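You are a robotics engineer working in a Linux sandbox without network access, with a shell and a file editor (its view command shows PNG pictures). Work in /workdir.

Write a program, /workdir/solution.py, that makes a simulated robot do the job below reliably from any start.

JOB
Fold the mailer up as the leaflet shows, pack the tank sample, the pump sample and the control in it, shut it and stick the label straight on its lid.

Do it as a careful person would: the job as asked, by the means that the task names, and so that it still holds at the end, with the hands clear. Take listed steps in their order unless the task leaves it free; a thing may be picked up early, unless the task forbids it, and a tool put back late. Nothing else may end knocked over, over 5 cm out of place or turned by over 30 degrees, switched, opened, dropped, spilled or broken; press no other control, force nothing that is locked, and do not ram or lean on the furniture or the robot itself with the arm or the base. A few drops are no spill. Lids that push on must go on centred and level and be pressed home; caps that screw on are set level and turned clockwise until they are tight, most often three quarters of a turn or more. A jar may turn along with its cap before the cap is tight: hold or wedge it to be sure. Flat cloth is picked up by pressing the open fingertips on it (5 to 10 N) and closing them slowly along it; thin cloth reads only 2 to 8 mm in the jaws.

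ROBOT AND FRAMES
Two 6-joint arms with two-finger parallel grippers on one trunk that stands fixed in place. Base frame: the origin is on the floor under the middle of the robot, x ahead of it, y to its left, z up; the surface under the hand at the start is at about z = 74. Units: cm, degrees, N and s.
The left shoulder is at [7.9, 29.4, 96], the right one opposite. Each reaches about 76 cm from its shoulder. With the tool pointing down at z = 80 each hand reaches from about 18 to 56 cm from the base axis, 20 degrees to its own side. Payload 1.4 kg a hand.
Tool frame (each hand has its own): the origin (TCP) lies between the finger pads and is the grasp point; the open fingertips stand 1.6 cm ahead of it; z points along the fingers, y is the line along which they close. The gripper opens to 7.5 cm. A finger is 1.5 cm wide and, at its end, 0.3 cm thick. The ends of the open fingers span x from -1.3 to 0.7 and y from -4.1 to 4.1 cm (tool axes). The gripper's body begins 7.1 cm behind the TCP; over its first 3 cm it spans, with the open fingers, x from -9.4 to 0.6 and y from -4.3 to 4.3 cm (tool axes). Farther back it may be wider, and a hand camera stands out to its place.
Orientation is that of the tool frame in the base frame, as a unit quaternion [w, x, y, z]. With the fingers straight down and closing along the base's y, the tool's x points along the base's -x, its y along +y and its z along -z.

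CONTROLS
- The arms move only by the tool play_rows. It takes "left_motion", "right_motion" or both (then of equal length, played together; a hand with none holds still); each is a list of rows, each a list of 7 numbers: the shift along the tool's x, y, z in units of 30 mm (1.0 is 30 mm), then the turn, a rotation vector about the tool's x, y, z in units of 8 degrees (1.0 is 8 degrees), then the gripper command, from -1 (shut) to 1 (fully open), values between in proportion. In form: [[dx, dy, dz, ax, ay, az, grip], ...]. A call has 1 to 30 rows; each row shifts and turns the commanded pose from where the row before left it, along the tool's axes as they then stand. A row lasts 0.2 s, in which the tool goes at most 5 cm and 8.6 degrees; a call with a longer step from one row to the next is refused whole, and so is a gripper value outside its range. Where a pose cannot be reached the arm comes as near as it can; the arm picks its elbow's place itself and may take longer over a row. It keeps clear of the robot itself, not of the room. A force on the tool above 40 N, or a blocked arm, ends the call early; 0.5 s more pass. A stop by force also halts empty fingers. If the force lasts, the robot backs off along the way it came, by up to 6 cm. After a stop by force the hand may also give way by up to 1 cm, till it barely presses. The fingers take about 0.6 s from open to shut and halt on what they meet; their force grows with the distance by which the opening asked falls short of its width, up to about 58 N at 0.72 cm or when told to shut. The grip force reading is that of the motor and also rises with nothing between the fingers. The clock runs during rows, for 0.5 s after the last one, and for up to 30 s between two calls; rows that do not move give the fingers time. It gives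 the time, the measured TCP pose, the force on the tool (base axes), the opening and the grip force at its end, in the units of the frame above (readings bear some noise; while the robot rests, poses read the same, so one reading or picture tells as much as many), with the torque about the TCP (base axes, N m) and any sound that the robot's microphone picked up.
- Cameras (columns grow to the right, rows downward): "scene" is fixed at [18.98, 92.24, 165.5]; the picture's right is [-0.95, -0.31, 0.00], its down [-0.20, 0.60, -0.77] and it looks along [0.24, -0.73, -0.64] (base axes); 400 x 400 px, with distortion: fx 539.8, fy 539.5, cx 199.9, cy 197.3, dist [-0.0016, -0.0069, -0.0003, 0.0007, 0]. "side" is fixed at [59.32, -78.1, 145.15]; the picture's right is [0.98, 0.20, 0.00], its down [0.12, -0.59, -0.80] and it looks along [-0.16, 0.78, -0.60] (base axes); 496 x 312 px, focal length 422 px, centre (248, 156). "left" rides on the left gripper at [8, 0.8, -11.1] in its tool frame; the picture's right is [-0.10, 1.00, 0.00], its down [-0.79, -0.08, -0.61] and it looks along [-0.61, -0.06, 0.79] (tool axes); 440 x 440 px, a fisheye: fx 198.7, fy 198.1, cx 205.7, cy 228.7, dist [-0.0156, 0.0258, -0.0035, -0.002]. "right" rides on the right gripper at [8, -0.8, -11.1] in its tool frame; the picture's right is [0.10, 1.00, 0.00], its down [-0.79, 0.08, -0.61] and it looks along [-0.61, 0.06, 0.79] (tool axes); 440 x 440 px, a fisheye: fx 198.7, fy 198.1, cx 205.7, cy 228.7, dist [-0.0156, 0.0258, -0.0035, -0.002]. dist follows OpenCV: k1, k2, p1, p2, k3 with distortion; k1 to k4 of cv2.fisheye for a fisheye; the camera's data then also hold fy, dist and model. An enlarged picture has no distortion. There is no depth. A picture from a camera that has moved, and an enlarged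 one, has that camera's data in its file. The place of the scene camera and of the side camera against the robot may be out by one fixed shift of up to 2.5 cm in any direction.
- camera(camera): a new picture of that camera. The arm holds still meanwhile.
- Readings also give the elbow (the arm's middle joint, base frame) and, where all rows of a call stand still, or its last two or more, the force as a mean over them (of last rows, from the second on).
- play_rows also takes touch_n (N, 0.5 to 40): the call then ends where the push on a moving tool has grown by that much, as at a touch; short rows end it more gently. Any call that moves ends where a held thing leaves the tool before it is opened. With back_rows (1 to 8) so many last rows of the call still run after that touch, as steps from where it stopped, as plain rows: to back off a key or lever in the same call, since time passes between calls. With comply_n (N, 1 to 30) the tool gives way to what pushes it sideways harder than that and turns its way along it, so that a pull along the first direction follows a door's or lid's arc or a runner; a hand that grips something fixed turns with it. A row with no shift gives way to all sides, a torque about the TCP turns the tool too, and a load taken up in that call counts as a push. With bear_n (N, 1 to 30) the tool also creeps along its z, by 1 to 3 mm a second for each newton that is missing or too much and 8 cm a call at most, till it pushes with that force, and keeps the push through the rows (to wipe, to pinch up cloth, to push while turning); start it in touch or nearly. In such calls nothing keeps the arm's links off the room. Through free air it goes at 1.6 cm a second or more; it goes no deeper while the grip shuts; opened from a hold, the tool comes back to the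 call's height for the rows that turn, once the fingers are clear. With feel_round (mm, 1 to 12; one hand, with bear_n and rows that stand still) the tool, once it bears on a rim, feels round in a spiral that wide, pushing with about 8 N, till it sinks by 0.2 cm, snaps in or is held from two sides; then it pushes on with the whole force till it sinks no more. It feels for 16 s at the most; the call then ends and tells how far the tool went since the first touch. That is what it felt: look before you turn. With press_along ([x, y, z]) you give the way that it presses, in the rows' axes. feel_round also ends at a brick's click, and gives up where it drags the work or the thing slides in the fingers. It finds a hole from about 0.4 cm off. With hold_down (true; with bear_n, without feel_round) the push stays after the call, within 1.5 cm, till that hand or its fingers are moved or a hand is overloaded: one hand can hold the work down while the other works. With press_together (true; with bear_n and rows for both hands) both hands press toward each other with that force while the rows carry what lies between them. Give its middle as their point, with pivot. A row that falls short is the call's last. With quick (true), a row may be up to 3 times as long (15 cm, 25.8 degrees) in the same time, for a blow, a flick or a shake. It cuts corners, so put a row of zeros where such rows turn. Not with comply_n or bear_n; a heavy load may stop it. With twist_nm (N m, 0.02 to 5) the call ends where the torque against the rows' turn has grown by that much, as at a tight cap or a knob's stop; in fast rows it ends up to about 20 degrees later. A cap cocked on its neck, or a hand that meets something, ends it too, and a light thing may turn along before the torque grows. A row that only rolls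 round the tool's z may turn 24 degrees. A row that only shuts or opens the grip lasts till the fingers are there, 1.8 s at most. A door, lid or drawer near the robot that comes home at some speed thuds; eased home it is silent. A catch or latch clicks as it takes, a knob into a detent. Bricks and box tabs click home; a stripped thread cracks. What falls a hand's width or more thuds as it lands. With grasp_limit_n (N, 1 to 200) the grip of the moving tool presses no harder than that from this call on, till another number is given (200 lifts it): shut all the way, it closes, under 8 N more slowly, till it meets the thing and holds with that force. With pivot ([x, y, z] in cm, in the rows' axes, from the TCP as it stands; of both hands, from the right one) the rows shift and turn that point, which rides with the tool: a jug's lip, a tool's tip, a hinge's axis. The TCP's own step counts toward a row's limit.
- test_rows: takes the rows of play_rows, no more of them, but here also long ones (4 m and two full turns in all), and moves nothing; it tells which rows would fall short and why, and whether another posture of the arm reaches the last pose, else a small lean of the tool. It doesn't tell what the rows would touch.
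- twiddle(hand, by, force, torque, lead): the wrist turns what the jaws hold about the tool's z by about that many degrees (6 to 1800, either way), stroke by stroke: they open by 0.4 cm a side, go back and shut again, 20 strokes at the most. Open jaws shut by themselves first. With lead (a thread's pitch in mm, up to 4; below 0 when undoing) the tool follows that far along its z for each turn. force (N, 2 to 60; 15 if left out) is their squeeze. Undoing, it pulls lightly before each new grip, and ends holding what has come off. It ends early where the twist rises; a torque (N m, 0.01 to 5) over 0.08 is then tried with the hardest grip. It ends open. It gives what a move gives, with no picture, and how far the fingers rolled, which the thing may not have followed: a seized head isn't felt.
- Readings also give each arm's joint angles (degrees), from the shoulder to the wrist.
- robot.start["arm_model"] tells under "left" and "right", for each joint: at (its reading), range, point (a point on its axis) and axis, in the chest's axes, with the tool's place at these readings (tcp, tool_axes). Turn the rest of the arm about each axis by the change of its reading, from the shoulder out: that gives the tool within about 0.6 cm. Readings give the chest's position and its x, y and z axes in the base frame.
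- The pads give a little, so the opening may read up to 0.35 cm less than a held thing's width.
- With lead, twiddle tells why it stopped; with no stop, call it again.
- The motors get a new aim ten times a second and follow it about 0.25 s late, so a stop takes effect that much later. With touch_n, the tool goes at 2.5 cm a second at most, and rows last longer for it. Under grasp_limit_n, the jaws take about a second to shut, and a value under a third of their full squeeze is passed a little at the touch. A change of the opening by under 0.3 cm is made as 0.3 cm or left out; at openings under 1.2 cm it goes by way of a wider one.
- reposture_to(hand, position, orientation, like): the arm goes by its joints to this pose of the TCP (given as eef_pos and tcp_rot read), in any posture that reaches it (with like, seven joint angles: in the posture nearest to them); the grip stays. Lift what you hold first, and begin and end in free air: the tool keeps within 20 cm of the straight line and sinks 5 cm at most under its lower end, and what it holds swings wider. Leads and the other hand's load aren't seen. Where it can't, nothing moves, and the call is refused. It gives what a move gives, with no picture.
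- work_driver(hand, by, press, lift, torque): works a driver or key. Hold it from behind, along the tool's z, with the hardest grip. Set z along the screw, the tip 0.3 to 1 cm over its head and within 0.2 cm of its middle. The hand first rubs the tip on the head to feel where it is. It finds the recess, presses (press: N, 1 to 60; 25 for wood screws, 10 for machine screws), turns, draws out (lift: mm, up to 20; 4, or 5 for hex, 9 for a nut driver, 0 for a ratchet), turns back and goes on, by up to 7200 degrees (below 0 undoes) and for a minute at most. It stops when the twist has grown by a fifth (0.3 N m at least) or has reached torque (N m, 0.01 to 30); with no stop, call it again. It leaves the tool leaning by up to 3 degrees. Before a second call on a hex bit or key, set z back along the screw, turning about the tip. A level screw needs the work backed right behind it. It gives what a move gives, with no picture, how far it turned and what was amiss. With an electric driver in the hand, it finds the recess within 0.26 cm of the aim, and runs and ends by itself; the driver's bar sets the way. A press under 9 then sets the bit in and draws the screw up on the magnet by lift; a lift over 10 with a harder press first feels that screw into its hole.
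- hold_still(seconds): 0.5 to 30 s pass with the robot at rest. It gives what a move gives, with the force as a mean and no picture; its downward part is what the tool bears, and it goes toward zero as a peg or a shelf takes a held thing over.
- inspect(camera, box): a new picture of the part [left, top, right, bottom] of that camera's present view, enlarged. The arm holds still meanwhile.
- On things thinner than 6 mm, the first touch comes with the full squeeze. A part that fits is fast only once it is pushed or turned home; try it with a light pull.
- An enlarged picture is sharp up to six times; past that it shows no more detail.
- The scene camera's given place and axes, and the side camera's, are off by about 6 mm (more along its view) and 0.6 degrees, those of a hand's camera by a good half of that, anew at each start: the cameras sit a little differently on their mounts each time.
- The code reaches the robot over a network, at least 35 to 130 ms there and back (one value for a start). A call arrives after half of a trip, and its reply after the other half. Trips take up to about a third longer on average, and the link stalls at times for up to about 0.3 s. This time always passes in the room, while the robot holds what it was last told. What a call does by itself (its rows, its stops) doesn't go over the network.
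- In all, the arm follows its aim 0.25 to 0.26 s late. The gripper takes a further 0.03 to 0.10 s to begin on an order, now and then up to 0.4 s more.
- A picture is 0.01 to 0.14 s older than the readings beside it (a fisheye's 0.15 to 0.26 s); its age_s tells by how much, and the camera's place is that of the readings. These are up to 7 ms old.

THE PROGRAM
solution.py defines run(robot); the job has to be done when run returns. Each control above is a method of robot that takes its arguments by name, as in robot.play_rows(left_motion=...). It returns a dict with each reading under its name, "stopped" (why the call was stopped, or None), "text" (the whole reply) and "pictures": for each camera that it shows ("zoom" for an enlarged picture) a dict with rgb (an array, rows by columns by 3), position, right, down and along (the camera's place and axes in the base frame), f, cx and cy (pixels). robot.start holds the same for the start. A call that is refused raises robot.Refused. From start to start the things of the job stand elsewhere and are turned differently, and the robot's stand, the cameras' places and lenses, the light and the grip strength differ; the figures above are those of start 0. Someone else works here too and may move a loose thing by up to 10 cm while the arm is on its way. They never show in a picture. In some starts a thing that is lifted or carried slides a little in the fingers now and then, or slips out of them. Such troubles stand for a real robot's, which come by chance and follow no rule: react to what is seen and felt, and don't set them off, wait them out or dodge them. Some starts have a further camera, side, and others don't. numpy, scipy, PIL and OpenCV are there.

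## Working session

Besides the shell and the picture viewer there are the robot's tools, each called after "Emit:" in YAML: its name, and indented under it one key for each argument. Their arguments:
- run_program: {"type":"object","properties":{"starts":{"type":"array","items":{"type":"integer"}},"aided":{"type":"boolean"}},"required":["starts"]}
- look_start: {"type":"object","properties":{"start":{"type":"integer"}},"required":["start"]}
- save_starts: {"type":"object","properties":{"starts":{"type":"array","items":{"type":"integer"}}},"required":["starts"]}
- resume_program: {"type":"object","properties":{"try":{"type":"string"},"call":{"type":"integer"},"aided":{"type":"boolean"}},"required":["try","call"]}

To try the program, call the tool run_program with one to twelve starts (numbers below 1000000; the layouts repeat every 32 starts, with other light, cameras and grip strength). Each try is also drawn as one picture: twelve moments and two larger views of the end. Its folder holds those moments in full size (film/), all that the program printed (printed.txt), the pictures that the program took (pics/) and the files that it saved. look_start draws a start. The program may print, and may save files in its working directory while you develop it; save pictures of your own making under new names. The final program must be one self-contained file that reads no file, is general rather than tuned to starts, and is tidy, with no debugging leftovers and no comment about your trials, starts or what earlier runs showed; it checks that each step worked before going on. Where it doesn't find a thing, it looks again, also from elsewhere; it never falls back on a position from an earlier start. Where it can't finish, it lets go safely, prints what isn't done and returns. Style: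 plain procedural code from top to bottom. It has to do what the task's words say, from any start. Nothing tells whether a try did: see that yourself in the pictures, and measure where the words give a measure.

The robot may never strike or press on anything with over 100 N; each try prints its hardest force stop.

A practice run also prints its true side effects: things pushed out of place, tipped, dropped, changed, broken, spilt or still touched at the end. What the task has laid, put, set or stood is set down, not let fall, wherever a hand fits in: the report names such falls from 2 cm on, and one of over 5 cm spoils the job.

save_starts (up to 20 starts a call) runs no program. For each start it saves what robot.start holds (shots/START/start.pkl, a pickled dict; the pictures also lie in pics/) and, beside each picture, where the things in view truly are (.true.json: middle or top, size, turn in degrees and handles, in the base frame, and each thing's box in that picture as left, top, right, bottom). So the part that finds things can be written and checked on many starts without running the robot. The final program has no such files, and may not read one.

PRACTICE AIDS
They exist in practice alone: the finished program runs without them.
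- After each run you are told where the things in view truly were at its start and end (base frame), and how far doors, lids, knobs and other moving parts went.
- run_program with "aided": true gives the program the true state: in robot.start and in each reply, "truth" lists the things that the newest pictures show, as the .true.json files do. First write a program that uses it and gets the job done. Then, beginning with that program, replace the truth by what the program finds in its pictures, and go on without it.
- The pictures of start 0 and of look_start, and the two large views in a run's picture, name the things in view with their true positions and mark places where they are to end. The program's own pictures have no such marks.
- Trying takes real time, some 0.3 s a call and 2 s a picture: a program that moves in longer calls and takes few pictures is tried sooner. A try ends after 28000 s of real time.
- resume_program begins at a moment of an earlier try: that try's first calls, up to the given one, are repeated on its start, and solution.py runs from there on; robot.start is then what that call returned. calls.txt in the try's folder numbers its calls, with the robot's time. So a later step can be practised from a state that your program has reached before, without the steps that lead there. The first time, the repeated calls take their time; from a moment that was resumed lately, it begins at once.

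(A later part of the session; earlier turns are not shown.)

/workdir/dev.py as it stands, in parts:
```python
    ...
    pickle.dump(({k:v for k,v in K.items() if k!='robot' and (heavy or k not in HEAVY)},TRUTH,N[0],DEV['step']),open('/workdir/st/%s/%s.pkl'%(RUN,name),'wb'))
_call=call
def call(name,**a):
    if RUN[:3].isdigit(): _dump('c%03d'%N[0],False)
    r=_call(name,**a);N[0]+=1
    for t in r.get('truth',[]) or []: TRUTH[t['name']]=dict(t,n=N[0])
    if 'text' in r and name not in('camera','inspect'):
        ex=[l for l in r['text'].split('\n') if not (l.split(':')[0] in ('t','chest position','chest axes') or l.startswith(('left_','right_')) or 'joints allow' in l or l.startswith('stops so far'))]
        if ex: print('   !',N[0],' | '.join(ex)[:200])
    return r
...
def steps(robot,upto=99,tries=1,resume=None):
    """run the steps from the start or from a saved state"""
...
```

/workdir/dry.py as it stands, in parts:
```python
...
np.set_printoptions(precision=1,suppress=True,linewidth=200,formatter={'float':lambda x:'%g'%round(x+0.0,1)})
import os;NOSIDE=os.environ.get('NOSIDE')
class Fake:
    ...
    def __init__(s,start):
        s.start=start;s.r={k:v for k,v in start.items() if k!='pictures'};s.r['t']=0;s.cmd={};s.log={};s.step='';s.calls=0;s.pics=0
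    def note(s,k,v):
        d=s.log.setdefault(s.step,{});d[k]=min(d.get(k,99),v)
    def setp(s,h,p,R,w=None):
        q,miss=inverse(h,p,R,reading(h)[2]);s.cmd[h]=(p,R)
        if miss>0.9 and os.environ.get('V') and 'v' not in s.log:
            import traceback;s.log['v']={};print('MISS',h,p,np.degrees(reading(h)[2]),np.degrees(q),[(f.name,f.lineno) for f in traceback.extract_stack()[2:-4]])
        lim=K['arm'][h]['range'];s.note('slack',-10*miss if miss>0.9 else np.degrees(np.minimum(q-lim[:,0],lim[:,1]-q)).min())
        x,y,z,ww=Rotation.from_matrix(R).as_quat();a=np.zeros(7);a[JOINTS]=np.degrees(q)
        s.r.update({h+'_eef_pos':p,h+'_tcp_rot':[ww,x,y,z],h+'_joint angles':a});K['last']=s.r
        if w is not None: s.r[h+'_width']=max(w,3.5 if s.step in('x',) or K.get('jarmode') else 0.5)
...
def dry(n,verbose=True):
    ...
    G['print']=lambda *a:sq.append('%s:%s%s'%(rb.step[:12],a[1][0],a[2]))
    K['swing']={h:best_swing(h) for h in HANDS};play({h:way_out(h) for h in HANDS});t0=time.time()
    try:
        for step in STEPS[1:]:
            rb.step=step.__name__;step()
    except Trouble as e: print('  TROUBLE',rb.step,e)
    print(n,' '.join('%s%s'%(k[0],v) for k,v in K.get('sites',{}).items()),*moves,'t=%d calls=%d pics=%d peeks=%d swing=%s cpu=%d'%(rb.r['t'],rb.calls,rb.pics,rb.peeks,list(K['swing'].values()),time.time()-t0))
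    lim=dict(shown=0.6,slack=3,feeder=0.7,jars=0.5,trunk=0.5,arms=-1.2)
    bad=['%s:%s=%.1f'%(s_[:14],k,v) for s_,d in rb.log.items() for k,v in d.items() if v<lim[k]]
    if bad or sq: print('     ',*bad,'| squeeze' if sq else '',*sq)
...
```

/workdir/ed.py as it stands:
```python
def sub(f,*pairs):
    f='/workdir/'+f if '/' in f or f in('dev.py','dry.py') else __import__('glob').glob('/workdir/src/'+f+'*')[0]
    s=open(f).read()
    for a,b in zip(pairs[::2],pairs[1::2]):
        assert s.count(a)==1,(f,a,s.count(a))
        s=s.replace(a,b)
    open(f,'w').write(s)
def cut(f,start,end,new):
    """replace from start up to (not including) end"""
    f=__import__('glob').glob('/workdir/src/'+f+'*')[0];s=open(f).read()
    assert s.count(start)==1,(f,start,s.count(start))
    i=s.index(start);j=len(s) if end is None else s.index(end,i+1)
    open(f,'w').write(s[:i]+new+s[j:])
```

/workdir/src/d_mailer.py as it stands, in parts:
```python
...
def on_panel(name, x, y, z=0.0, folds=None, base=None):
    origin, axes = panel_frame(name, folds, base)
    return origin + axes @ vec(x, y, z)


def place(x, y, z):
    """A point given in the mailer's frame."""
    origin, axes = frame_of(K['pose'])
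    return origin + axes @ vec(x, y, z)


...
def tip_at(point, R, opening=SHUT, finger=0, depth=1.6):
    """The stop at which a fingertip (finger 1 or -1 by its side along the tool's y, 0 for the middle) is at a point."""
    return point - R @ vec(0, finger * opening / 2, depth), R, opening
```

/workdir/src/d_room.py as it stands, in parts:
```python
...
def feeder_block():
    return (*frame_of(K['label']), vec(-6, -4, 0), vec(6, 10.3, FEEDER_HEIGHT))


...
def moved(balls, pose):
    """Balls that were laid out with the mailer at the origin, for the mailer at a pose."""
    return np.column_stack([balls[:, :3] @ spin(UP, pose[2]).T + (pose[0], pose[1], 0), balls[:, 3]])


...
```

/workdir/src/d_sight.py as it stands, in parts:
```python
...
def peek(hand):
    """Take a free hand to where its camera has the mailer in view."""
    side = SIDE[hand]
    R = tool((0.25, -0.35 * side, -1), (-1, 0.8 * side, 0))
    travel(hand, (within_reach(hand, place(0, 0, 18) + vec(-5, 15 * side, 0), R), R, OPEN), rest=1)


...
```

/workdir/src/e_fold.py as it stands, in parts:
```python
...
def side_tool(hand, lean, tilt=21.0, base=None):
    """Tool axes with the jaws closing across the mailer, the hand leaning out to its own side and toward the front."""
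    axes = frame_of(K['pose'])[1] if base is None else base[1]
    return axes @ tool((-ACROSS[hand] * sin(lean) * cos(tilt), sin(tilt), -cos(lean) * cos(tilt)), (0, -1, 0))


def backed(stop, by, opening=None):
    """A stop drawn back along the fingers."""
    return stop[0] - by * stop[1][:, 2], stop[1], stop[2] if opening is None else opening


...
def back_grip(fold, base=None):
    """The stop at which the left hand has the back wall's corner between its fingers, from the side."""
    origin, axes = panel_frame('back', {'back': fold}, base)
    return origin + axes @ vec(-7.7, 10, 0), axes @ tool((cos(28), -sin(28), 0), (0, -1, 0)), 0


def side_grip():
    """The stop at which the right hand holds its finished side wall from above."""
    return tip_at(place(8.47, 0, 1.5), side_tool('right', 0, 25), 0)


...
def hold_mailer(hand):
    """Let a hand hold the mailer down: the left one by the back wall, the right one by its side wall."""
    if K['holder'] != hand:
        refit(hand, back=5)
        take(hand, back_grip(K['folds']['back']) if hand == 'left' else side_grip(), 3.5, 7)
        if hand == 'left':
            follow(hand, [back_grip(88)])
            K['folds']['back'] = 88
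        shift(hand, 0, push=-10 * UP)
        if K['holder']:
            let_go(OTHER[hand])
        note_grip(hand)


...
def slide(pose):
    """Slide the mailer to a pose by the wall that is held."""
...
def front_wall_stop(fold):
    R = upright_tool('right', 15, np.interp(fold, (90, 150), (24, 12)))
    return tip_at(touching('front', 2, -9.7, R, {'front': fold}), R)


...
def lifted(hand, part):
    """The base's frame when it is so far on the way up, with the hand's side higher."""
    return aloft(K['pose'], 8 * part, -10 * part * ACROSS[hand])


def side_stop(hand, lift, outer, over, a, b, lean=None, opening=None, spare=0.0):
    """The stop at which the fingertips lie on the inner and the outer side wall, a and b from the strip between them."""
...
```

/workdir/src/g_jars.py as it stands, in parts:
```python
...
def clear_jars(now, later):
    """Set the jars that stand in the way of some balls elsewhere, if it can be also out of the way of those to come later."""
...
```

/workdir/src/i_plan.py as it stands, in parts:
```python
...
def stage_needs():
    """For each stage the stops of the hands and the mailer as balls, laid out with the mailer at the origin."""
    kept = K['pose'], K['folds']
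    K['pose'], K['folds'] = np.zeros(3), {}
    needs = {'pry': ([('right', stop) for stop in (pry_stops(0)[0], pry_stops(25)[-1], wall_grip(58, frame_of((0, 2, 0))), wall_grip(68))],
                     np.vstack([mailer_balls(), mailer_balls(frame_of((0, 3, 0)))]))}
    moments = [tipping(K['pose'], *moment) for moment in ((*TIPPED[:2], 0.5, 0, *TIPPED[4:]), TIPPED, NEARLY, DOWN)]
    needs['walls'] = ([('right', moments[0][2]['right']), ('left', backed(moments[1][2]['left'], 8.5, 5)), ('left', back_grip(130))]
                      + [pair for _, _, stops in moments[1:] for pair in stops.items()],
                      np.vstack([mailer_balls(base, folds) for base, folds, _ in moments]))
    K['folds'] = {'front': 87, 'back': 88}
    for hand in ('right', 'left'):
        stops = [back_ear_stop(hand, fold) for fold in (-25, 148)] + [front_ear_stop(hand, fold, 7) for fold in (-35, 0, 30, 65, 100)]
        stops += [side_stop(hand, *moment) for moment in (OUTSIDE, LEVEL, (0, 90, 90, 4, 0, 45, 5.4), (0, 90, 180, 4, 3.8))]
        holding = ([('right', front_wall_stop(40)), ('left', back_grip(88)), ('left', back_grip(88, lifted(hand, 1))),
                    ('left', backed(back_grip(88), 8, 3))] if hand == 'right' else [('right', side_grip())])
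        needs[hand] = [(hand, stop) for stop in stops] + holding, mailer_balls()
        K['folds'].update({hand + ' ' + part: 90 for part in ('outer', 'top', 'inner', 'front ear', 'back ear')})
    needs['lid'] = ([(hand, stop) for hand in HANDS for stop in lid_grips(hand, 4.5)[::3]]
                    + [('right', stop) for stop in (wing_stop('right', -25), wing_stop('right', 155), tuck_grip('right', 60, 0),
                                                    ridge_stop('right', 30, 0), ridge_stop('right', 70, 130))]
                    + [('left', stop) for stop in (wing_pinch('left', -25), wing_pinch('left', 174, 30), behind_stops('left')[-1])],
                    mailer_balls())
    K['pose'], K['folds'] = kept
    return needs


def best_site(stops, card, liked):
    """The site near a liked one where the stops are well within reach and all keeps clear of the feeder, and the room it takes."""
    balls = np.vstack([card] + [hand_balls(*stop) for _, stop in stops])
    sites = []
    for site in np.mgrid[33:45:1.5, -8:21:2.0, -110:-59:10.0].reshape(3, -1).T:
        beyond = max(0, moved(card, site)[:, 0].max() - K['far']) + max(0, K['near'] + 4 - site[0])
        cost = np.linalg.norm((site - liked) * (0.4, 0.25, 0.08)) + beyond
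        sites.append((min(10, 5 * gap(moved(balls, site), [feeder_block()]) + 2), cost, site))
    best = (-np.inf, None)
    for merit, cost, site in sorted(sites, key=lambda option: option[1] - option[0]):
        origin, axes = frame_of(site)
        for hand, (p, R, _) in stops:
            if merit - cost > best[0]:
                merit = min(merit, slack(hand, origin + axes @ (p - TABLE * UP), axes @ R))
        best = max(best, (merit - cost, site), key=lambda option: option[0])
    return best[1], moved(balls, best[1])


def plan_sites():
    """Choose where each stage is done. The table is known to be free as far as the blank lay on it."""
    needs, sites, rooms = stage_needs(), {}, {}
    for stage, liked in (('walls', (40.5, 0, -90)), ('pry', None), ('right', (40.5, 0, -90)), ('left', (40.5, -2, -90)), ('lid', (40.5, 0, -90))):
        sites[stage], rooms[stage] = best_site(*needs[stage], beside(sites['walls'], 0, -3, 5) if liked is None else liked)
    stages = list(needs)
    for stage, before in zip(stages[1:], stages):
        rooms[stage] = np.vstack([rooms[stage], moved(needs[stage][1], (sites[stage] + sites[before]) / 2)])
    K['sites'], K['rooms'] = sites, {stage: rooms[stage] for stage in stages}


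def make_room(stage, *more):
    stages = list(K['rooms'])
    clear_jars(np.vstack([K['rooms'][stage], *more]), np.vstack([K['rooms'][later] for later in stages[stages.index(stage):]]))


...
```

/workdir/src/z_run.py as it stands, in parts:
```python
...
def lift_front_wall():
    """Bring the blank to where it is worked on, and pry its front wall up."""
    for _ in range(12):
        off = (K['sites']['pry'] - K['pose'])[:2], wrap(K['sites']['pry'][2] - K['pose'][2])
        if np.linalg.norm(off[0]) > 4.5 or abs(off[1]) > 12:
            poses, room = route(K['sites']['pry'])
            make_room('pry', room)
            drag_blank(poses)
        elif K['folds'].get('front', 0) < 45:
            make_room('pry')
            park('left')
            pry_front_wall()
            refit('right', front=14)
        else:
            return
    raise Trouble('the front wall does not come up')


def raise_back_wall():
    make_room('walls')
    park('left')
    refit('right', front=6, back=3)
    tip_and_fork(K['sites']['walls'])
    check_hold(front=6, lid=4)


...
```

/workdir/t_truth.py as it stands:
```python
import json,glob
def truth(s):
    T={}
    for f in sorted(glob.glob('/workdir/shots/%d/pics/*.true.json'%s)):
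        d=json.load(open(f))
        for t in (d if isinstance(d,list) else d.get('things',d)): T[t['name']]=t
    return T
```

```bash
cd /workdir; python - <<'EOF'
from ed import *
sub('dry.py',"        d=s.log.setdefault(s.step,{});d[k]=min(d.get(k,99),v)","""        d=s.log.setdefault(s.step,{})
        if v<d.get(k,99):
            d[k]=v
            if v<3: s.why[s.step,k]=tag+'/'.join('%s%d'%(f.name[:9],f.lineno) for f in traceback.extract_stack()[3:] if '/src/' in f.filename and f.name not in('call','play','follow','move','shift'))[-34:]""",
"def note(s,k,v):","def note(s,k,v,tag=''):","s.calls=0;","s.calls=0;s.why={};","import os;","import os,traceback;","            import traceback;","            ",
"np.degrees(np.minimum(q-lim[:,0],lim[:,1]-q)).min())","np.degrees(np.minimum(q-lim[:,0],lim[:,1]-q)).min(),'%s%d:'%(h[0],np.minimum(q-lim[:,0],lim[:,1]-q).argmin()))",
"bad=['%s:%s=%.1f'%(s_[:14],k,v)","bad=['%s:%s=%.1f%s'%(s_[:14],k,v,'(%s)'%rb.why.get((s_,k)) if os.environ.get('V') else '')")
EOF
export OMP_NUM_THREADS=1; (V=1 python dry.py 19 21 > d1.txt 2>&1 &) ; V=1 python dry.py 0 31 2>&1 | cut -c1-730| head -20; sleep 5; cat d1.txt | cut -c1-730 | head -20
```

```text
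0 w[40.5 0 -90] p[36 -4 -90] r[40.5 2 -80] l[40.5 -2 -90] l[40.5 0 -90] p[52 26] t=595 calls=304 pics=102 peeks=0 swing=[50, 0] cpu=8
      lift_front_wal:slack=1.5(r3:pry_front141) fold_right_ear:slack=0.2(r3:fold_ears64/fold_back263/travel107) pack_jars:arms=-2.0(let_go73) shut_lid:slack=2.7(l5:take_wing63/travel107) stick_label:trunk=0.4(lay_label99) 
31 w[40.5 0 -90] p[39 -2 -90] r[40.5 0 -90] l[40.5 -2 -90] l[40.5 0 -90] drag[39 -2 -90] t=590 calls=299 pics=108 peeks=0 swing=[50, 0] cpu=10
      lift_front_wal:slack=0.0(r3:pry_front141) pack_jars:arms=-2.0(let_go73) shut_lid:slack=2.7(l5:take_wing63/travel107) stick_label:trunk=0.4(lay_label99) 
```

```bash
cd /workdir; cat d1.txt | cut -c1-930 | head -20; python - <<'EOF'
from t_truth import truth
for n in (19,21,23):
    T=truth(n);print(n,[(k,T[k]['centre'][:2],T[k]['yaw']) for k in('mailer','label','tank sample','pump sample','control')])
EOF
```

```text
19 w[40.5 10 -80] p[36 6 -110] r[34.5 8 -90] l[40.5 -2 -90] l[40.5 0 -90] drag[36 6 -110] t=604 calls=304 pics=104 peeks=0 swing=[0, 75] cpu=11
      stand_front_wa:trunk=-0.9(crease_fr238/travel107) fold_right_ear:feeder=0.0(fold_ears64/fold_back264/sweep218) fold_right_sid:trunk=0.1(fold_side73/click_hom339/let_go73) fold_left_ears:feeder=-0.3(fold_ears61/slide103) fold_left_side:feeder=-0.9(fold_side71/raise_sid315) pack_jars:feeder=-0.5(slide101) pack_jars:arms=-1.9(let_go73) shut_lid:slack=2.6(l5:take_wing63/travel107) stick_label:trunk=0.4(lay_label99) 
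21 w[40.5 8 -80] p[33 6 -100] r[33 8 -90] l[40.5 -2 -90] l[40.5 0 -90] p[64 34] drag[33 6 -100] t=617 calls=312 pics=106 peeks=0 swing=[50, 0] cpu=13
      raise_back_wal:jars=-0.0(tip_and_f184) raise_back_wal:trunk=-1.0(tip_and_f162) stand_front_wa:jars=-1.3(slide103) stand_front_wa:trunk=-2.0(crease_fr238/travel107) fold_right_ear:feeder=0.4(fold_ears64/fold_back264/sweep218) fold_right_ear:jars=-1.3(fold_ears64/fold_back264/sweep218) fold_right_ear:trunk=-0.6(fold_ears64/fold_fron273/travel107) fold_right_sid:feeder=-0.2(fold_side71/raise_sid312) fold_right_sid:jars=-1.5(fold_side71/raise_sid315) fold_right_sid:trunk=-1.2(fold_side72/roll_over328) fold_left_ears:jars=-1.5(fold_ears60/hold_mail88/let_go71) fold_left_ears:trunk=-0.3(fold_ears61/slide101) fold_left_side:feeder=-0.0(fold_side71/raise_sid315) pack_jars:feeder=0.6(slide101) pack_jars:arms=-1.9(let_go73) shut_lid:slack=2.7(l5:take_wing63/travel107) 
19 [('mailer', [41.7, 11.8], -86.0), ('label', [43.5, -22.2], -102.0), ('tank sample', [40.4, 40.3], 20.0), ('pump sample', [62.9, 40.2], 179.0), ('control', [68.8, 27.5], 73.0)]
21 [('mailer', [48.2, 7.9], 140.0), ('label', [40.7, -23.8], -76.0), ('tank sample', [47.3, 39.2], 32.0), ('pump sample', [63.9, 26.1], 95.0), ('control', [37.2, 34.9], 149.0)]
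23 [('mailer', [38.3, 16.0], -86.0), ('label', [44.0, -20.6], -87.0), ('tank sample', [40.0, 43.7], 158.0), ('pump sample', [51.2, 35.7], -152.0), ('control', [62.2, 35.6], 77.0)]
```

```bash
cd /workdir; python - <<'EOF'
from ed import *
sub('i_',"""        stops += [side_stop(hand, *moment) for moment in (OUTSIDE, LEVEL, (0, 90, 90, 4, 0, 45, 5.4), (0, 90, 180, 4, 3.8))]
        holding = ([('right', front_wall_stop(40)), ('left', back_grip(88)), ('left', back_grip(88, lifted(hand, 1))),
                    ('left', backed(back_grip(88), 8, 3))] if hand == 'right' else [('right', side_grip())])
""","""        stops += [backed(stops[0], 3), backed(stops[2], 3)]
        stops += [side_stop(hand, *moment) for moment in (OUTSIDE, LEVEL, (0, 90, 90, 4, 0, 45, 5.4), (0, 90, 180, 4, 3.8))]
        holding = ([('right', backed(front_wall_stop(40), 3)), ('left', back_grip(88)), ('left', back_grip(88, lifted(hand, 1))),
                    ('left', backed(back_grip(88), 8, 3))] if hand == 'right' else [('right', side_grip()), ('right', side_grip(lifted(hand, 1)))])
""","""        sites.append((min(10, 5 * gap(moved(balls, site), [feeder_block()]) + 2), cost, site))""",
"""        sites.append((min(10, 5 * gap(moved(balls, site), [feeder_block()]) + 2, 4 * gap(moved(balls, site), [TRUNK]) + 4), cost, site))""",
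"np.mgrid[33:45:1.5, -8:21:2.0, -110:-59:10.0]","np.mgrid[33:45:1.5, -8:21:2.0, -110:-59:5.0]",
"""def make_room(stage, *more):
    stages = list(K['rooms'])
    clear_jars(np.vstack([K['rooms'][stage], *more]), np.vstack([K['rooms'][later] for later in stages[stages.index(stage):]]))
""","""def make_room(*rooms):
    clear_jars(np.vstack(rooms), np.vstack([K['rooms'][stage] for stage in ('walls', 'right', 'left')]))
""","    K['sites'], K['rooms'] = sites, {stage: rooms[stage] for stage in stages}","    K['sites'], K['rooms'] = sites, rooms")
sub('e_','''def side_grip():
    """The stop at which the right hand holds its finished side wall from above."""
    return tip_at(place(8.47, 0, 1.5), side_tool('right', 0, 25), 0)''','''def side_grip(base=None):
    """The stop at which the right hand holds its finished side wall from above."""
    return tip_at(on_panel('base', 8.47, 0, 1.35, base=base), side_tool('right', 0, 25, base), 0)''')
sub('z_',"make_room('pry', room)","make_room(K['rooms']['pry'], room)","make_room('pry')","make_room(K['rooms']['pry'])","make_room('walls')","make_room(*(K['rooms'][stage] for stage in ('walls', 'right', 'left')))",
"    if K['holder']:\n        slide(","    if K['holder']:\n        peek(OTHER[K['holder']])\n        slide(")
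EOF
export OMP_NUM_THREADS=1; (V=1 python dry.py 0 1 2 3 4 5 6 7 8 9 10 11 12 13 14 15 > d1.txt 2>&1 &) ; V=1 python dry.py 16 17 18 19 20 21 22 23 24 25 26 27 28 29 30 31 > d2.txt 2>&1; sleep 15; cat d1.txt d2.txt | sed -E 's/shut_lid:slack=2\.[0-9]\([^)]*\)//; s/stick_label:trunk=0.4\([^)]*\)//; s/lift_front_wal:slack=[0-9.]*\(r3:pry_front141\)//; s/ t=.*//; s/\([^)]*\//(/g' | grep -v '^ *$' | cut -c1-330
```

```text
0 w[40.5 0 -90] p[36 -2 -95] r[40.5 2 -80] l[40.5 -2 -95] l[40.5 0 -90] p[52 26]
       fold_right_ear:slack=0.2(travel107) pack_jars:slack=0.1(travel107)   
1 w[40.5 0 -90] p[36 -2 -95] r[40.5 0 -85] l[40.5 -2 -95] l[40.5 0 -90] t[56 26] drag[36 -2 -95] c[50 32]
2 w[40.5 0 -90] p[36 -2 -95] r[36 6 -80] l[40.5 -2 -95] l[40.5 0 -90] drag[36 -2 -95] t[52 26]
      stand_front_wa:trunk=0.3(travel107)   
3 w[40.5 0 -90] p[36 -2 -95] r[40.5 4 -80] l[40.5 -2 -95] l[40.5 0 -90] drag[36 -2 -95]
      fold_right_ear:slack=0.3(travel107)   
4 w[40.5 0 -90] p[36 -2 -95] r[40.5 0 -85] l[40.5 -2 -95] l[40.5 0 -90] c[52 26] t[58 26] drag[36 -2 -95]
5 w[39 0 -95] p[33 0 -80] r[36 10 -70] l[40.5 -2 -95] l[40.5 0 -90] drag[33 0 -80]
      raise_back_wal:trunk=-0.2(tip_and_f164) fold_right_ear:slack=0.9(travel107)   
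6 w[40.5 2 -90] p[36 -2 -95] r[39 6 -80] l[40.5 -2 -95] l[40.5 0 -90] c[52 28] drag[36 -2 -95]
7 w[40.5 0 -90] p[34.5 -2 -90] r[39 4 -80] l[40.5 -2 -95] l[40.5 0 -90] drag[34.5 -2 -90] t[58 28]
       stick_label:slack=0.8(r5:lay_label100) 
8 w[40.5 0 -90] p[36 -4 -90] r[40.5 0 -85] l[40.5 -2 -95] l[40.5 0 -90] p[52 26] drag[36 -4 -90] t[58 26] c[48 30]
9 w[40.5 4 -90] p[36 2 -105] r[37.5 16 -75] l[40.5 -2 -95] l[40.5 0 -90] t[52 30] drag[36 2 -105] c[46 32] p[58 30]
      stand_front_wa:jars=-0.1(slide102)  stick_label:slack=0.8(r5:lay_label100) 
10 w[40.5 0 -90] p[34.5 -2 -90] r[40.5 0 -85] l[40.5 -2 -95] l[40.5 0 -90] c[52 26] t[58 26] drag[34.5 -2 -90] p[48 30]
11 w[40.5 0 -90] p[36 -2 -95] r[39 2 -80] l[40.5 -2 -95] l[40.5 0 -90] drag[36 -2 -95] p[52 26]
      pack_jars:slack=0.0(travel107)   
12 w[40.5 0 -90] p[36 -2 -95] r[40.5 0 -85] l[40.5 -2 -95] l[40.5 0 -90] drag[36 -2 -95] p[54 26]
       stick_label:trunk=0.3(lay_label99) 
13 w[40.5 0 -90] p[36 -2 -95] r[40.5 0 -85] l[40.5 -2 -95] l[40.5 0 -90] p[50 28] drag[36 -2 -95]
      pack_jars:slack=0.0(travel107)   
14 w[40.5 4 -90] p[34.5 4 -100] r[33 14 -65] l[40.5 -2 -95] l[40.5 0 -90] t[60 28] p[66 28] c[28 30] drag[34.5 4 -100] c[54 28]
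      raise_back_wal:trunk=0.2(tip_and_f162) stand_front_wa:trunk=-0.7(travel107)  
15 w[40.5 0 -90] p[36 -2 -95] r[40.5 10 -75] l[40.5 -2 -95] l[40.5 0 -90] drag[36 -2 -95]
16 w[40.5 0 -90] p[36 -2 -95] r[40.5 4 -75] l[40.5 -2 -95] l[40.5 0 -90] c[52 28] drag[36 -2 -95] p[58 26]
      fold_right_ear:slack=0.5(travel107)   
17 w[40.5 0 -85] p[34.5 -2 -90] r[43.5 4 -80] l[40.5 -2 -95] l[40.5 0 -90] c[52 26] drag[34.5 -2 -90] t[58 28]
      fold_right_ear:slack=2.0(travel107)  
18 w[37.5 6 -90] p[34.5 4 -100] r[36 10 -80] l[40.5 -2 -95] l[40.5 0 -90] drag[34.5 4 -100]
      raise_back_wal:trunk=0.2(tip_and_f162) stand_front_wa:trunk=0.3(travel107)   
19 w[42 8 -75] p[34.5 6 -105] r[36 8 -90] l[42 -2 -90] l[40.5 0 -90] drag[34.5 6 -105]
      raise_back_wal:trunk=0.0(tip_and_f162) stand_front_wa:trunk=0.5(travel107) fold_right_ear:feeder=-0.1(sweep218) fold_left_ears:feeder=-0.6(slide103) fold_left_side:feeder=-2.2(raise_sid315) pack_jars:feeder=-2.2(travel107)   
20 w[40.5 0 -90] p[39 -4 -105] r[40.5 0 -85] l[40.5 -2 -95] l[40.5 0 -90] drag[39 -4 -105]
21 w[40.5 8 -85] p[34.5 6 -105] r[33 16 -65] l[40.5 0 -95] l[40.5 0 -90] p[62 32] drag[34.5 6 -105] c[52 34]
      raise_back_wal:trunk=0.0(tip_and_f162) stand_front_wa:trunk=-0.7(travel107) fold_right_sid:feeder=0.6(raise_sid312) shut_lid:slack=0.0(travel107) stick_label:slack=0.0(travel107) 
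22 w[39 6 -90] p[34.5 0 -95] r[39 8 -90] l[40.5 -2 -95] l[40.5 0 -90]
      raise_back_wal:slack=1.9(travel107) raise_back_wal:trunk=-2.2(tip_and_f162)   
23 w[40.5 12 -80] p[34.5 6 -105] r[36 10 -90] l[42 0 -90] l[40.5 0 -90] drag[34.5 6 -105] p[64 30]
      raise_back_wal:trunk=0.0(tip_and_f162) stand_front_wa:trunk=0.5(travel107) fold_right_ear:feeder=0.4(sweep218) fold_left_ears:feeder=-0.5(sweep218) fold_left_side:feeder=-1.3(raise_sid315) pack_jars:feeder=-1.3(travel107) shut_lid:slack=0.7(travel107) 
24 w[39 6 -85] p[33 0 -80] r[36 12 -80] l[40.5 -2 -95] l[40.5 0 -90] drag[33 0 -80]
      raise_back_wal:trunk=-0.2(tip_and_f164) stand_front_wa:trunk=0.3(travel107)   
25 w[39 2 -95] p[34.5 0 -95] r[39 6 -95] l[40.5 -2 -95] l[40.5 0 -90] c[54 26] drag[34.5 0 -95] p[40 32]
      :slack=2.7(l3:) raise_back_wal:slack=2.3(travel107) raise_back_wal:trunk=0.4(tip_and_f162) stand_front_wa:jars=-0.7(slide103) fold_right_ear:jars=-0.7(ease_off227) fold_right_sid:jars=-1.2(raise_sid315) fold_left_ears:jars=-1.2(let_go71)   
26 w[40.5 0 -90] p[36 -2 -95] r[37.5 8 -75] l[40.5 -2 -95] l[40.5 0 -90] t[48 28] drag[36 -2 -95]
      fold_right_ear:slack=0.5(travel107)   
27 w[42 4 -80] p[34.5 6 -105] r[39 14 -75] l[40.5 -2 -95] l[40.5 0 -90] t[50 32] p[64 28] c[58 30] drag[34.5 6 -105]
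      raise_back_wal:trunk=0.0(tip_and_f162) fold_left_side:feeder=0.1(raise_sid315) pack_jars:feeder=0.1(travel107)   
28 w[39 2 -95] p[34.5 2 -95] r[37.5 6 -95] l[40.5 -2 -95] l[40.5 0 -90] drag[34.5 2 -95]
      raise_back_wal:slack=2.2(travel107) raise_back_wal:trunk=0.4(tip_and_f162) fold_right_sid:feeder=0.3(raise_sid312) fold_left_ears:jars=-0.1(let_go73) pack_jars:slack=0.0(travel107)  stick_label:trunk=0.3(lay_label99) 
29 w[40.5 0 -90] p[36 -2 -95] r[40.5 6 -80] l[40.5 -2 -95] l[40.5 0 -90] c[52 26] p[56 30] drag[36 -2 -95]
      fold_right_ear:slack=2.8(travel107)   
30 w[40.5 0 -90] p[34.5 4 -100] r[40.5 -8 -85] l[40.5 -2 -95] l[40.5 0 -90] drag[34.5 4 -100]
      raise_back_wal:trunk=0.2(tip_and_f162) fold_right_ear:slack=0.0(travel107)   
31 w[40.5 0 -90] p[33 2 -85] r[42 -4 -85] l[40.5 -2 -95] l[40.5 0 -90] drag[33 2 -85]
      raise_back_wal:trunk=-0.4(tip_and_f164) fold_right_ear:slack=0.0(travel107) pack_jars:slack=0.0(travel107)   
```

```bash
cd /workdir; python - <<'EOF'
from ed import *
sub('dev.py',"_call=call\n","""import builtins
def print(*a,**k):
    if DEV.get('quiet'):
        with open('log.txt','a') as f: builtins.print(*a,**k,file=f)
        if str(a[0]).startswith(('TROUBLE','== end')): builtins.print(STEPS[min(DEV['step'],len(STEPS)-1)].__name__,*a,**k)
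    else: builtins.print(*a,**k)
_call=call
""","        if ex: print(","""        F={h:np.linalg.norm(r[h+'_wrist_force']) for h in HANDS if h+'_wrist_force' in r}
        if F and max(F.values())>30: ex.append('F %s'%np.round(list(F.values())))
        if ex: print(""")
EOF
cat > solution.py <<'EOF'
import sys; sys.path.insert(0,'/workdir')
from dev import *
def run(robot):
    DEV['quiet']=True
    steps(robot)
EOF
cat > lg.sh <<'EOF'
#!/bin/bash
# lg.sh run_start [from-pattern]
cat /workdir/runs/${1%_*}_start${1#*_}/log.txt | awk -v p="${2:-}" 'p=="" || $0 ~ p {f=1} f' | cut -c1-${3:-200}
EOF
chmod +x lg.sh
```

```text
(no output)
```

Emit:
run_program:
  starts: [29,0,2,12]
  aided: true

```text
start 29: the program ran to its end; ended at 492 s after 334 calls; force stops 0; side effects: none; picture: runs/110_start29/film.png
truly, at the start (base frame, cm): mailer middle [39.6, -6.9, 74.1], turned -90.0 degrees; tank sample middle [58.1, 24.5, 75.7], turned -67.0 degrees; mailer inside top [40.0, -6.9, 74.3], turned -90.0 degrees; pump sample middle [47.1, 17.0, 75.7], turned -46.0 degrees; control middle [58.3, 9.7, 75.7], turned 124.0 degrees; label middle [48.1, -35.8, 81.5], turned -74.0 degrees; mailer right outer wall middle [39.6, -18.6, 74.1], turned to -0.0 degrees (shut 90.0, open 0.0); mailer right front ear middle [31.7, -17.6, 74.1], turned to -0.0 degrees (shut 90.0, open 0.0); mailer right wall top middle [39.6, -21.9, 74.1], turned to -0.0 degrees (shut 90.0, open 0.0); red lead middle [38.4, 56.0, 74.2]; mailer right inner wall middle [39.6, -25.0, 74.1], turned to -0.0 degrees (shut 90.0, open 0.0); white lead middle [38.4, 44.0, 74.2]; mailer front wall middle [31.6, -6.9, 74.1], turned to 0.0 degrees (shut 90.0, open 0.0); mailer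 right back ear middle [47.5, -17.6, 74.1], turned to 0.0 degrees (shut 90.0, open 0.0); mailer back wall middle [47.7, -6.9, 74.1], turned to -0.0 degrees (shut 90.0, open 0.0); red plug middle [50.4, 53.8, 74.6], turned -90.0 degrees
truly, at the end (base frame, cm): mailer middle [41.2, 0.1, 74.1], turned -87.0 degrees; tank sample middle [41.4, -3.6, 76.0], turned -144.0 degrees; mailer inside top [41.6, 0.1, 74.3], turned -87.0 degrees; pump sample middle [40.3, 2.5, 76.1], turned -177.0 degrees; control middle [50.8, 29.8, 75.7], turned 108.0 degrees; label middle [48.1, -35.8, 81.5], turned -74.0 degrees; white lead middle [38.4, 44.0, 74.2]; red lead middle [38.4, 56.0, 74.2]; white plug middle [50.4, 41.8, 74.6], turned -90.0 degrees; white plug middle [50.4, 46.2, 74.6], turned -90.0 degrees; red plug middle [50.4, 53.8, 74.6], turned -90.0 degrees; red plug middle [50.4, 58.2, 74.6], turned -90.0 degrees; mailer left lid wing middle [46.1, 10.1, 85.0], turned to 0.7 degrees (shut 90.0, open 0.0); mailer left wall top middle [40.8, 8.6, 80.0], turned to 79.7 degrees (shut 90.0, open 0.0); mailer left outer wall middle [40.8, 8.9, 77.1], turned to 89.6 degrees (shut 90.0, open 0.0); mailer left inner wall middle [40.8, 8.2, 77.3], turned to 99.5 degrees (shut 90.0, open 0.0)
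truly, parts that move: mailer right outer wall turns from 90 (shut) to 0 (open) degrees: -0 at the start, -0 to 90.4 on the way, 89.6 at the end; mailer right front ear turns from 90 (shut) to 0 (open) degrees: -0 at the start, -25.1 to 142.4 on the way, 89.7 at the end; mailer right wall top turns from 90 (shut) to 0 (open) degrees: -0 at the start, -0 to 96 on the way, 80.9 at the end; mailer right inner wall turns from 90 (shut) to 0 (open) degrees: -0 at the start, -0 to 100.6 on the way, 98.3 at the end; mailer front wall turns from 90 (shut) to 0 (open) degrees: 0 at the start, 0 to 147.4 on the way, 89.7 at the end; mailer right back ear turns from 90 (shut) to 0 (open) degrees: 0 at the start, -0.8 to 139.6 on the way, 89.4 at the end; mailer back wall turns from 90 (shut) to 0 (open) degrees: -0 at the start, -2.2 to 129 on the way, 89.1 at the end; mailer left inner wall turns from 90 (shut) to 0 (open) degrees: -0 at the start, -0 to 108.3 on the way, 99.5 at the end
pack_jars TROUBLE 333 the pump sample is not in view

start 0: the program ran to its end; ended at 104 s after 71 calls; force stops 1, the hardest at 40 N; side effects: none; picture: runs/110_start0/film.png
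truly, at the start (base frame, cm): mailer middle [38.9, -0.7, 74.1], turned -102.0 degrees; tank sample middle [42.1, 31.8, 75.7], turned -121.0 degrees; mailer inside top [39.3, -0.8, 74.3], turned -102.0 degrees; pump sample middle [55.2, 18.7, 75.7], turned -37.0 degrees; control middle [60.1, 28.1, 75.7], turned -14.0 degrees; label middle [55.5, -27.8, 81.5], turned -85.0 degrees; mailer left inner wall middle [42.7, 17.0, 74.1], turned to -0.0 degrees (shut 90.0, open 0.0); mailer left wall top middle [42.0, 13.9, 74.1], turned to -0.0 degrees (shut 90.0, open 0.0); mailer left front ear middle [33.4, 11.4, 74.1], turned to -0.0 degrees (shut 90.0, open 0.0); mailer left outer wall middle [41.3, 10.8, 74.1], turned to -0.0 degrees (shut 90.0, open 0.0); mailer left back ear middle [48.9, 8.1, 74.1], turned to 0.0 degrees (shut 90.0, open 0.0); mailer front wall middle [31.0, 1.0, 74.1], turned to 0.0 degrees (shut 90.0, open 0.0); mailer left lid wing middle [56.6, 5.5, 74.1], turned to 0.0 degrees (shut 90.0, open 0.0); mailer back wall middle [46.8, -2.4, 74.1], turned to -0.0 degrees (shut 90.0, open 0.0); mailer lid middle [54.5, -4.1, 74.1], turned to -0.0 degrees (shut 90.0, open 0.0); white lead middle [38.4, 49.0, 74.2]
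truly, at the end (base frame, cm): mailer middle [39.6, -0.9, 74.2], turned -102.0 degrees; tank sample middle [42.1, 31.8, 75.7], turned -121.0 degrees; mailer inside top [40.0, -1.0, 74.3], turned -102.0 degrees; pump sample middle [55.2, 18.7, 75.7], turned -37.0 degrees; control middle [60.1, 28.1, 75.7], turned -14.0 degrees; label middle [55.5, -27.8, 81.5], turned -85.0 degrees; mailer front wall middle [32.0, 0.6, 75.3], turned to 23.5 degrees (shut 90.0, open 0.0); mailer right front ear middle [29.9, -9.9, 75.3], turned to 0.0 degrees (shut 90.0, open 0.0); mailer right outer wall middle [37.3, -12.5, 74.2], turned to 0.7 degrees (shut 90.0, open 0.0); mailer right wall top middle [36.6, -15.6, 74.2], turned to -0.1 degrees (shut 90.0, open 0.0); mailer left front ear middle [34.2, 11.1, 75.2], turned to 0.0 degrees (shut 90.0, open 0.0); mailer back wall middle [47.5, -2.5, 74.2], turned to -0.0 degrees (shut 90.0, open 0.0); mailer right inner wall middle [36.0, -18.7, 74.3], turned to -0.1 degrees (shut 90.0, open 0.0); mailer right back ear middle [45.2, -13.0, 74.2], turned to 0.1 degrees (shut 90.0, open 0.0); mailer left outer wall middle [41.9, 10.6, 74.2], turned to 0.3 degrees (shut 90.0, open 0.0); mailer left wall top middle [42.6, 13.7, 74.2], turned to -0.0 degrees (shut 90.0, open 0.0)
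truly, parts that move: mailer left inner wall turns from 90 (shut) to 0 (open) degrees: -0 at the start, -0 to -0 on the way, -0 at the end; mailer left wall top turns from 90 (shut) to 0 (open) degrees: -0 at the start, -0 to -0 on the way, -0 at the end; mailer left front ear turns from 90 (shut) to 0 (open) degrees: -0 at the start, -0 to -0 on the way, 0 at the end; mailer left outer wall turns from 90 (shut) to 0 (open) degrees: -0 at the start, -0 to 0.4 on the way, 0.3 at the end; mailer left back ear turns from 90 (shut) to 0 (open) degrees: 0 at the start, 0 to 0 on the way, 0 at the end; mailer front wall turns from 90 (shut) to 0 (open) degrees: 0 at the start, 0 to 43.4 on the way, 23.5 at the end; mailer left lid wing turns from 90 (shut) to 0 (open) degrees: 0 at the start, 0 to 0 on the way, 0 at the end; mailer back wall turns from 90 (shut) to 0 (open) degrees: -0 at the start, -0 to 0.1 on the way, -0 at the end
lift_front_wall TROUBLE 70 the right hand was stopped (stopped in row 12 (right hand): the force on the tool passed its limit at 40 N (the readings are from after the stop); the commanded pose is now the measured one)

start 2: the program ran to its end; ended at 229 s after 211 calls; force stops 0; side effects: none; picture: runs/110_start2/film.png
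truly, at the start (base frame, cm): mailer middle [37.7, -2.3, 74.1], turned -110.0 degrees; tank sample middle [53.2, 17.0, 75.7], turned -116.0 degrees; mailer inside top [38.1, -2.4, 74.3], turned -110.0 degrees; pump sample middle [63.0, 26.7, 75.7], turned 57.0 degrees; control middle [51.3, 31.8, 75.7], turned 22.0 degrees; label middle [49.5, -28.3, 81.5], turned -109.0 degrees; mailer right front ear middle [26.6, -9.7, 74.1], turned to -0.0 degrees (shut 90.0, open 0.0); mailer front wall middle [30.2, 0.5, 74.1], turned to 0.0 degrees (shut 90.0, open 0.0); mailer right outer wall middle [33.7, -13.3, 74.1], turned to -0.0 degrees (shut 90.0, open 0.0); mailer right wall top middle [32.6, -16.4, 74.1], turned to -0.0 degrees (shut 90.0, open 0.0); mailer right inner wall middle [31.5, -19.3, 74.1], turned to -0.0 degrees (shut 90.0, open 0.0); mailer left front ear middle [33.9, 10.5, 74.1], turned to -0.0 degrees (shut 90.0, open 0.0); mailer right back ear middle [41.5, -15.1, 74.1], turned to 0.0 degrees (shut 90.0, open 0.0); mailer back wall middle [45.3, -5.0, 74.1], turned to -0.0 degrees (shut 90.0, open 0.0); mailer left outer wall middle [41.7, 8.8, 74.1], turned to -0.0 degrees (shut 90.0, open 0.0); mailer left wall top middle [42.8, 11.8, 74.1], turned to -0.0 degrees (shut 90.0, open 0.0)
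truly, at the end (base frame, cm): mailer middle [35.1, -1.3, 74.1], turned -103.0 degrees; tank sample middle [53.2, 17.0, 75.7], turned -116.0 degrees; mailer inside top [35.5, -1.4, 74.3], turned -103.0 degrees; pump sample middle [63.0, 26.7, 75.7], turned 57.0 degrees; control middle [51.3, 31.8, 75.7], turned 22.0 degrees; label middle [49.5, -28.3, 81.5], turned -109.0 degrees; mailer back wall middle [43.0, -3.1, 74.1], turned to 0.0 degrees (shut 90.0, open 0.0); mailer front wall middle [27.3, 0.5, 74.2], turned to 0.1 degrees (shut 90.0, open 0.0); mailer right back ear middle [40.5, -13.5, 74.2], turned to 0.1 degrees (shut 90.0, open 0.0); mailer right outer wall middle [32.5, -12.7, 74.2], turned to 0.0 degrees (shut 90.0, open 0.0); mailer left back ear middle [45.2, 7.5, 74.2], turned to 0.1 degrees (shut 90.0, open 0.0); mailer left outer wall middle [37.7, 10.2, 74.2], turned to 0.0 degrees (shut 90.0, open 0.0); mailer lid middle [50.7, -4.8, 74.2], turned to 0.0 degrees (shut 90.0, open 0.0); mailer right wall top middle [31.8, -15.9, 74.2], turned to 0.0 degrees (shut 90.0, open 0.0); mailer right front ear middle [25.0, -10.0, 74.2], turned to 0.0 degrees (shut 90.0, open 0.0); mailer left front ear middle [29.8, 10.9, 74.2], turned to 0.0 degrees (shut 90.0, open 0.0)
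truly, parts that move: mailer right front ear turns from 90 (shut) to 0 (open) degrees: -0 at the start, -0 to -0 on the way, 0 at the end; mailer front wall turns from 90 (shut) to 0 (open) degrees: 0 at the start, 0 to 0.1 on the way, 0.1 at the end; mailer right outer wall turns from 90 (shut) to 0 (open) degrees: -0 at the start, -0 to -0 on the way, 0 at the end; mailer right wall top turns from 90 (shut) to 0 (open) degrees: -0 at the start, -0 to -0 on the way, 0 at the end; mailer right inner wall turns from 90 (shut) to 0 (open) degrees: -0 at the start, -0 to -0 on the way, -0 at the end; mailer left front ear turns from 90 (shut) to 0 (open) degrees: -0 at the start, -0 to -0 on the way, 0 at the end; mailer right back ear turns from 90 (shut) to 0 (open) degrees: 0 at the start, 0 to 0.1 on the way, 0.1 at the end; mailer back wall turns from 90 (shut) to 0 (open) degrees: -0 at the start, -0 to -0 on the way, 0 at the end
lift_front_wall TROUBLE 210 the front wall does not come up

start 12: the program ran to its end; ended at 238 s after 236 calls; force stops 0; side effects: none; picture: runs/110_start12/film.png
truly, at the start (base frame, cm): mailer middle [43.2, 3.9, 74.1], turned -119.0 degrees; tank sample middle [53.4, 36.7, 75.7], turned -76.0 degrees; mailer inside top [43.6, 3.7, 74.3], turned -119.0 degrees; pump sample middle [57.9, 16.2, 75.7], turned 32.0 degrees; control middle [48.7, 30.4, 75.7], turned 35.0 degrees; label middle [57.9, -33.4, 81.5], turned -64.0 degrees; mailer right front ear middle [31.1, -1.6, 74.1], turned to -0.0 degrees (shut 90.0, open 0.0); mailer right inner wall middle [34.4, -11.9, 74.1], turned to -0.0 degrees (shut 90.0, open 0.0); mailer right wall top middle [35.9, -9.2, 74.1], turned to -0.0 degrees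 (shut 90.0, open 0.0); mailer right outer wall middle [37.5, -6.4, 74.1], turned to -0.0 degrees (shut 90.0, open 0.0); white lead middle [38.4, 49.0, 74.2]; mailer front wall middle [36.2, 7.8, 74.1], turned to 0.0 degrees (shut 90.0, open 0.0); mailer right back ear middle [44.9, -9.3, 74.1], turned to 0.0 degrees (shut 90.0, open 0.0); red lead middle [38.4, 61.0, 74.2]; mailer back wall middle [50.3, -0.1, 74.1], turned to -0.0 degrees (shut 90.0, open 0.0); mailer right lid wing middle [52.4, -12.5, 74.1], turned to 0.0 degrees (shut 90.0, open 0.0)
truly, at the end (base frame, cm): mailer middle [37.5, -3.1, 74.2], turned -110.0 degrees; tank sample middle [53.4, 36.7, 75.7], turned -76.0 degrees; mailer inside top [37.8, -3.2, 74.3], turned -110.0 degrees; pump sample middle [57.9, 16.2, 75.7], turned 32.0 degrees; control middle [48.7, 30.4, 75.7], turned 35.0 degrees; label middle [57.9, -33.4, 81.5], turned -64.0 degrees; mailer back wall middle [45.1, -5.8, 74.1], turned to 0.0 degrees (shut 90.0, open 0.0); mailer front wall middle [29.9, -0.4, 74.2], turned to 0.1 degrees (shut 90.0, open 0.0); mailer right back ear middle [41.3, -15.9, 74.2], turned to 0.1 degrees (shut 90.0, open 0.0); mailer right outer wall middle [33.5, -14.2, 74.2], turned to 0.0 degrees (shut 90.0, open 0.0); mailer left back ear middle [48.5, 4.4, 74.2], turned to 0.1 degrees (shut 90.0, open 0.0); mailer left outer wall middle [41.4, 8.0, 74.2], turned to 0.0 degrees (shut 90.0, open 0.0); mailer lid middle [52.5, -8.5, 74.2], turned to 0.0 degrees (shut 90.0, open 0.0); mailer right wall top middle [32.4, -17.2, 74.2], turned to 0.0 degrees (shut 90.0, open 0.0); mailer right front ear middle [26.4, -10.5, 74.2], turned to 0.0 degrees (shut 90.0, open 0.0); mailer left front ear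 middle [33.6, 9.7, 74.2], turned to 0.0 degrees (shut 90.0, open 0.0)
truly, parts that move: mailer right front ear turns from 90 (shut) to 0 (open) degrees: -0 at the start, -0 to -0 on the way, 0 at the end; mailer right inner wall turns from 90 (shut) to 0 (open) degrees: -0 at the start, -0 to -0 on the way, 0 at the end; mailer right wall top turns from 90 (shut) to 0 (open) degrees: -0 at the start, -0 to -0 on the way, 0 at the end; mailer right outer wall turns from 90 (shut) to 0 (open) degrees: -0 at the start, -0 to 0.1 on the way, 0 at the end; mailer front wall turns from 90 (shut) to 0 (open) degrees: 0 at the start, 0 to 0.1 on the way, 0.1 at the end; mailer right back ear turns from 90 (shut) to 0 (open) degrees: 0 at the start, 0 to 0.1 on the way, 0.1 at the end; mailer back wall turns from 90 (shut) to 0 (open) degrees: -0 at the start, -0 to -0 on the way, 0 at the end; mailer right lid wing turns from 90 (shut) to 0 (open) degrees: 0 at the start, 0 to 0 on the way, 0 at the end
lift_front_wall TROUBLE 235 the front wall does not come up
```

```bash
cd /workdir; grep -h '==' runs/110_start0/log.txt
```

```text
== 0 calibrate_on_blank call 0 t=0 wall=0
== 1 find_things call 35 t=57 wall=86
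== 2 lift_front_wall call 41 t=63 wall=100
```

```bash
cd /workdir; ./lg.sh 110_29 | head -120; ./lg.sh 110_2 'lift_front' | head -30
```

```text
== 0 calibrate_on_blank call 0 t=0 wall=0
   toff [-0.86 -0.14 -0.09] misfits [0.8 1.6 1.1 1.9 1.2 1.1 2.1 1.6 1.3 1.5 1.4 1] ['scene', 'right', 'left', 'side']
== 1 find_things call 35 t=57 wall=87
   #41 label [47.14 -35.97 -74.06] err [-0.1 -0.03 0.03]
   #41 tank sample [57.21 24.22] err [-0.03 -0.14]
   #41 pump sample [46.16 16.78] err [-0.08 -0.08]
   #41 control [57.31 9.42] err [-0.13 -0.14]
   w[40.5 0 -90] p[36 0 -90] r[40.5 6 -80] l[40.5 -2 -90] l[40.5 0 -90]
== 2 lift_front_wall call 41 t=64 wall=103
   #43 control [57.47 9.51] err [0.03 -0.05]
   #53 pump sample [46.33 16.77] err [0.09 -0.09]
   #67 [39.6 -6.9 -90] err [0 0 0.1] 
   #78 [36.8 -1.8 -91] err [0 0 0.1] 
   #89 [36.9 -1.8 -91] err [0 0 0.2]  fr=7(6)
   #100 [37.6 -1.8 -91] err [0 0 0.4]  fr=20(20)
   #111 [38.3 -1.8 -90] err [0 0 -0.4]  fr=28(28)
   #122 [39.6 -1.7 -90] err [0 0 0]  fr=61(62)
== 3 raise_back_wall call 122 t=170 wall=290
   #126 [39.6 -1.7 -90] err [0 0 0]  fr=61(62) bk=0(0)
   #142 [40.8 -2.6 -91] err [0 0.1 0]  ~fr=60(60) bk=88 lid=-0(-1) ~Rtop=12
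== 4 stand_front_wall call 142 t=207 wall=383
   #148 [40.9 6 -81] err [0.1 0.1 0.7] 
   #165 [41.3 5.9 -79] err [0.1 0.1 0.1]  fr=87(86) LfrE=-10 RfrE=-10
== 5 fold_right_ears call 165 t=236 wall=466
   #183 [41.4 6 -79] err [0 0 0.6]  ~RbkE=81 Rtop=1
   #193 [41.3 6 -79] err [0.1 0.2 0.2]  RfrE=82
== 6 fold_right_side call 193 t=287 wall=602
   ! 204 heard: click
== 7 fold_left_ears call 208 t=315 wall=677
   #211 [41.3 6.4 -79] err [0.1 0 0.2] tilt 2 bk=88(87) RfrE=89 ~RbkE=89 Router=90 Rtop=80 Rinner=99
   #228 [40.7 -1.7 -89] err [0 -0.1 0.2] tilt 2
   #245 [40.9 -1.7 -89] err [0.1 0.1 -0.1]  LbkE=81
   #258 [41.7 -2.5 -90] err [-0.1 -0.1 -0.3]  fr=90 LfrE=88
== 8 fold_left_side call 258 t=384 wall=909
   ! 271 heard: click
== 9 pack_jars call 274 t=414 wall=1003
   #285 [40.7 0 -89] err [0.2 0 -0.1]  lid=-3 ~LbkE=89 ~Louter=90 Ltop=80 ~Linner=100
   #291 tank sample [57.4 24.16] err [0.16 -0.2]
   #299 [41.2 0.1 -87] err [0 -0.1 -0.3]  bk=89(88)
   #307 tank sample [40.29 -3.7] err [0.05 -0.36]
   squeeze left 1.2
   #309 pump sample [46.45 33.38] err [0.41 -0.38]
   #317 [41.2 0.1 -87] err [0 0 -0.3]  bk=89(89)
   #325 pump sample None 
   #329 pump sample None 
   #333 pump sample None 
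TROUBLE 333 the pump sample is not in view
   #334 [41.2 0.1 -87] err [0 0 -0.3] 
    fail l lag=[-0.2 2.5 -4.9]/7.9 w=7.49 push=[0 0 0 0 0 0]
== 2 lift_front_wall call 41 t=70 wall=105
   #46 [37.7 -2.3 -110] err [0 0 0] 
   #56 [34.9 -1.5 -108] err [0 0 0] 
   #60 [34.9 -1.5 -108] err [0 0 0] 
   #70 [35 -1.3 -107] err [0 0 -0.2] 
   #74 [35 -1.3 -107] err [0.1 0 -0.2] 
   #84 [35.1 -1.3 -107] err [0 0 0.3] 
   #88 [35.1 -1.3 -107] err [0 0 0.3] 
   #98 [35.1 -1.2 -106] err [0 0 0.1] 
   #102 [35.1 -1.2 -106] err [0 -0.1 0] 
   #112 [35.1 -1.2 -106] err [0 0 0.4] 
   #116 [35.1 -1.2 -106] err [0 -0.1 0.4] 
   #126 [35.1 -1.2 -105] err [0 0 -0.1] 
   #130 [35.1 -1.2 -105] err [0.1 0 -0.2] 
   #140 [35.1 -1.2 -104] err [0 0 -0.4] 
   #144 [35.1 -1.2 -104] err [0 -0.1 -0.4] 
   #154 [35.1 -1.3 -104] err [0 0 0.2] 
   #158 [35.1 -1.3 -104] err [0 0 0.1] 
   #168 [35.1 -1.3 -104] err [0 0 0.4] 
   #172 [35.1 -1.3 -104] err [0 0 0.4] 
   #182 [35.1 -1.3 -103] err [0 0 -0.1] 
   #186 [35.1 -1.3 -103] err [0 0 -0.2] 
   #196 [35.1 -1.3 -103] err [0 0 0.1] 
   #200 [35.1 -1.3 -103] err [0.1 0 0] 
   #210 [35.1 -1.3 -103] err [0 0 0.3] 
TROUBLE 210 the front wall does not come up
   #211 [35.1 -1.3 -103] err [0 0 0.3] 
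    fail r lag=[-0.1 -0.7 -0.4]/0.5 w=7.49 push=[0 0 0 0 0 0]
```

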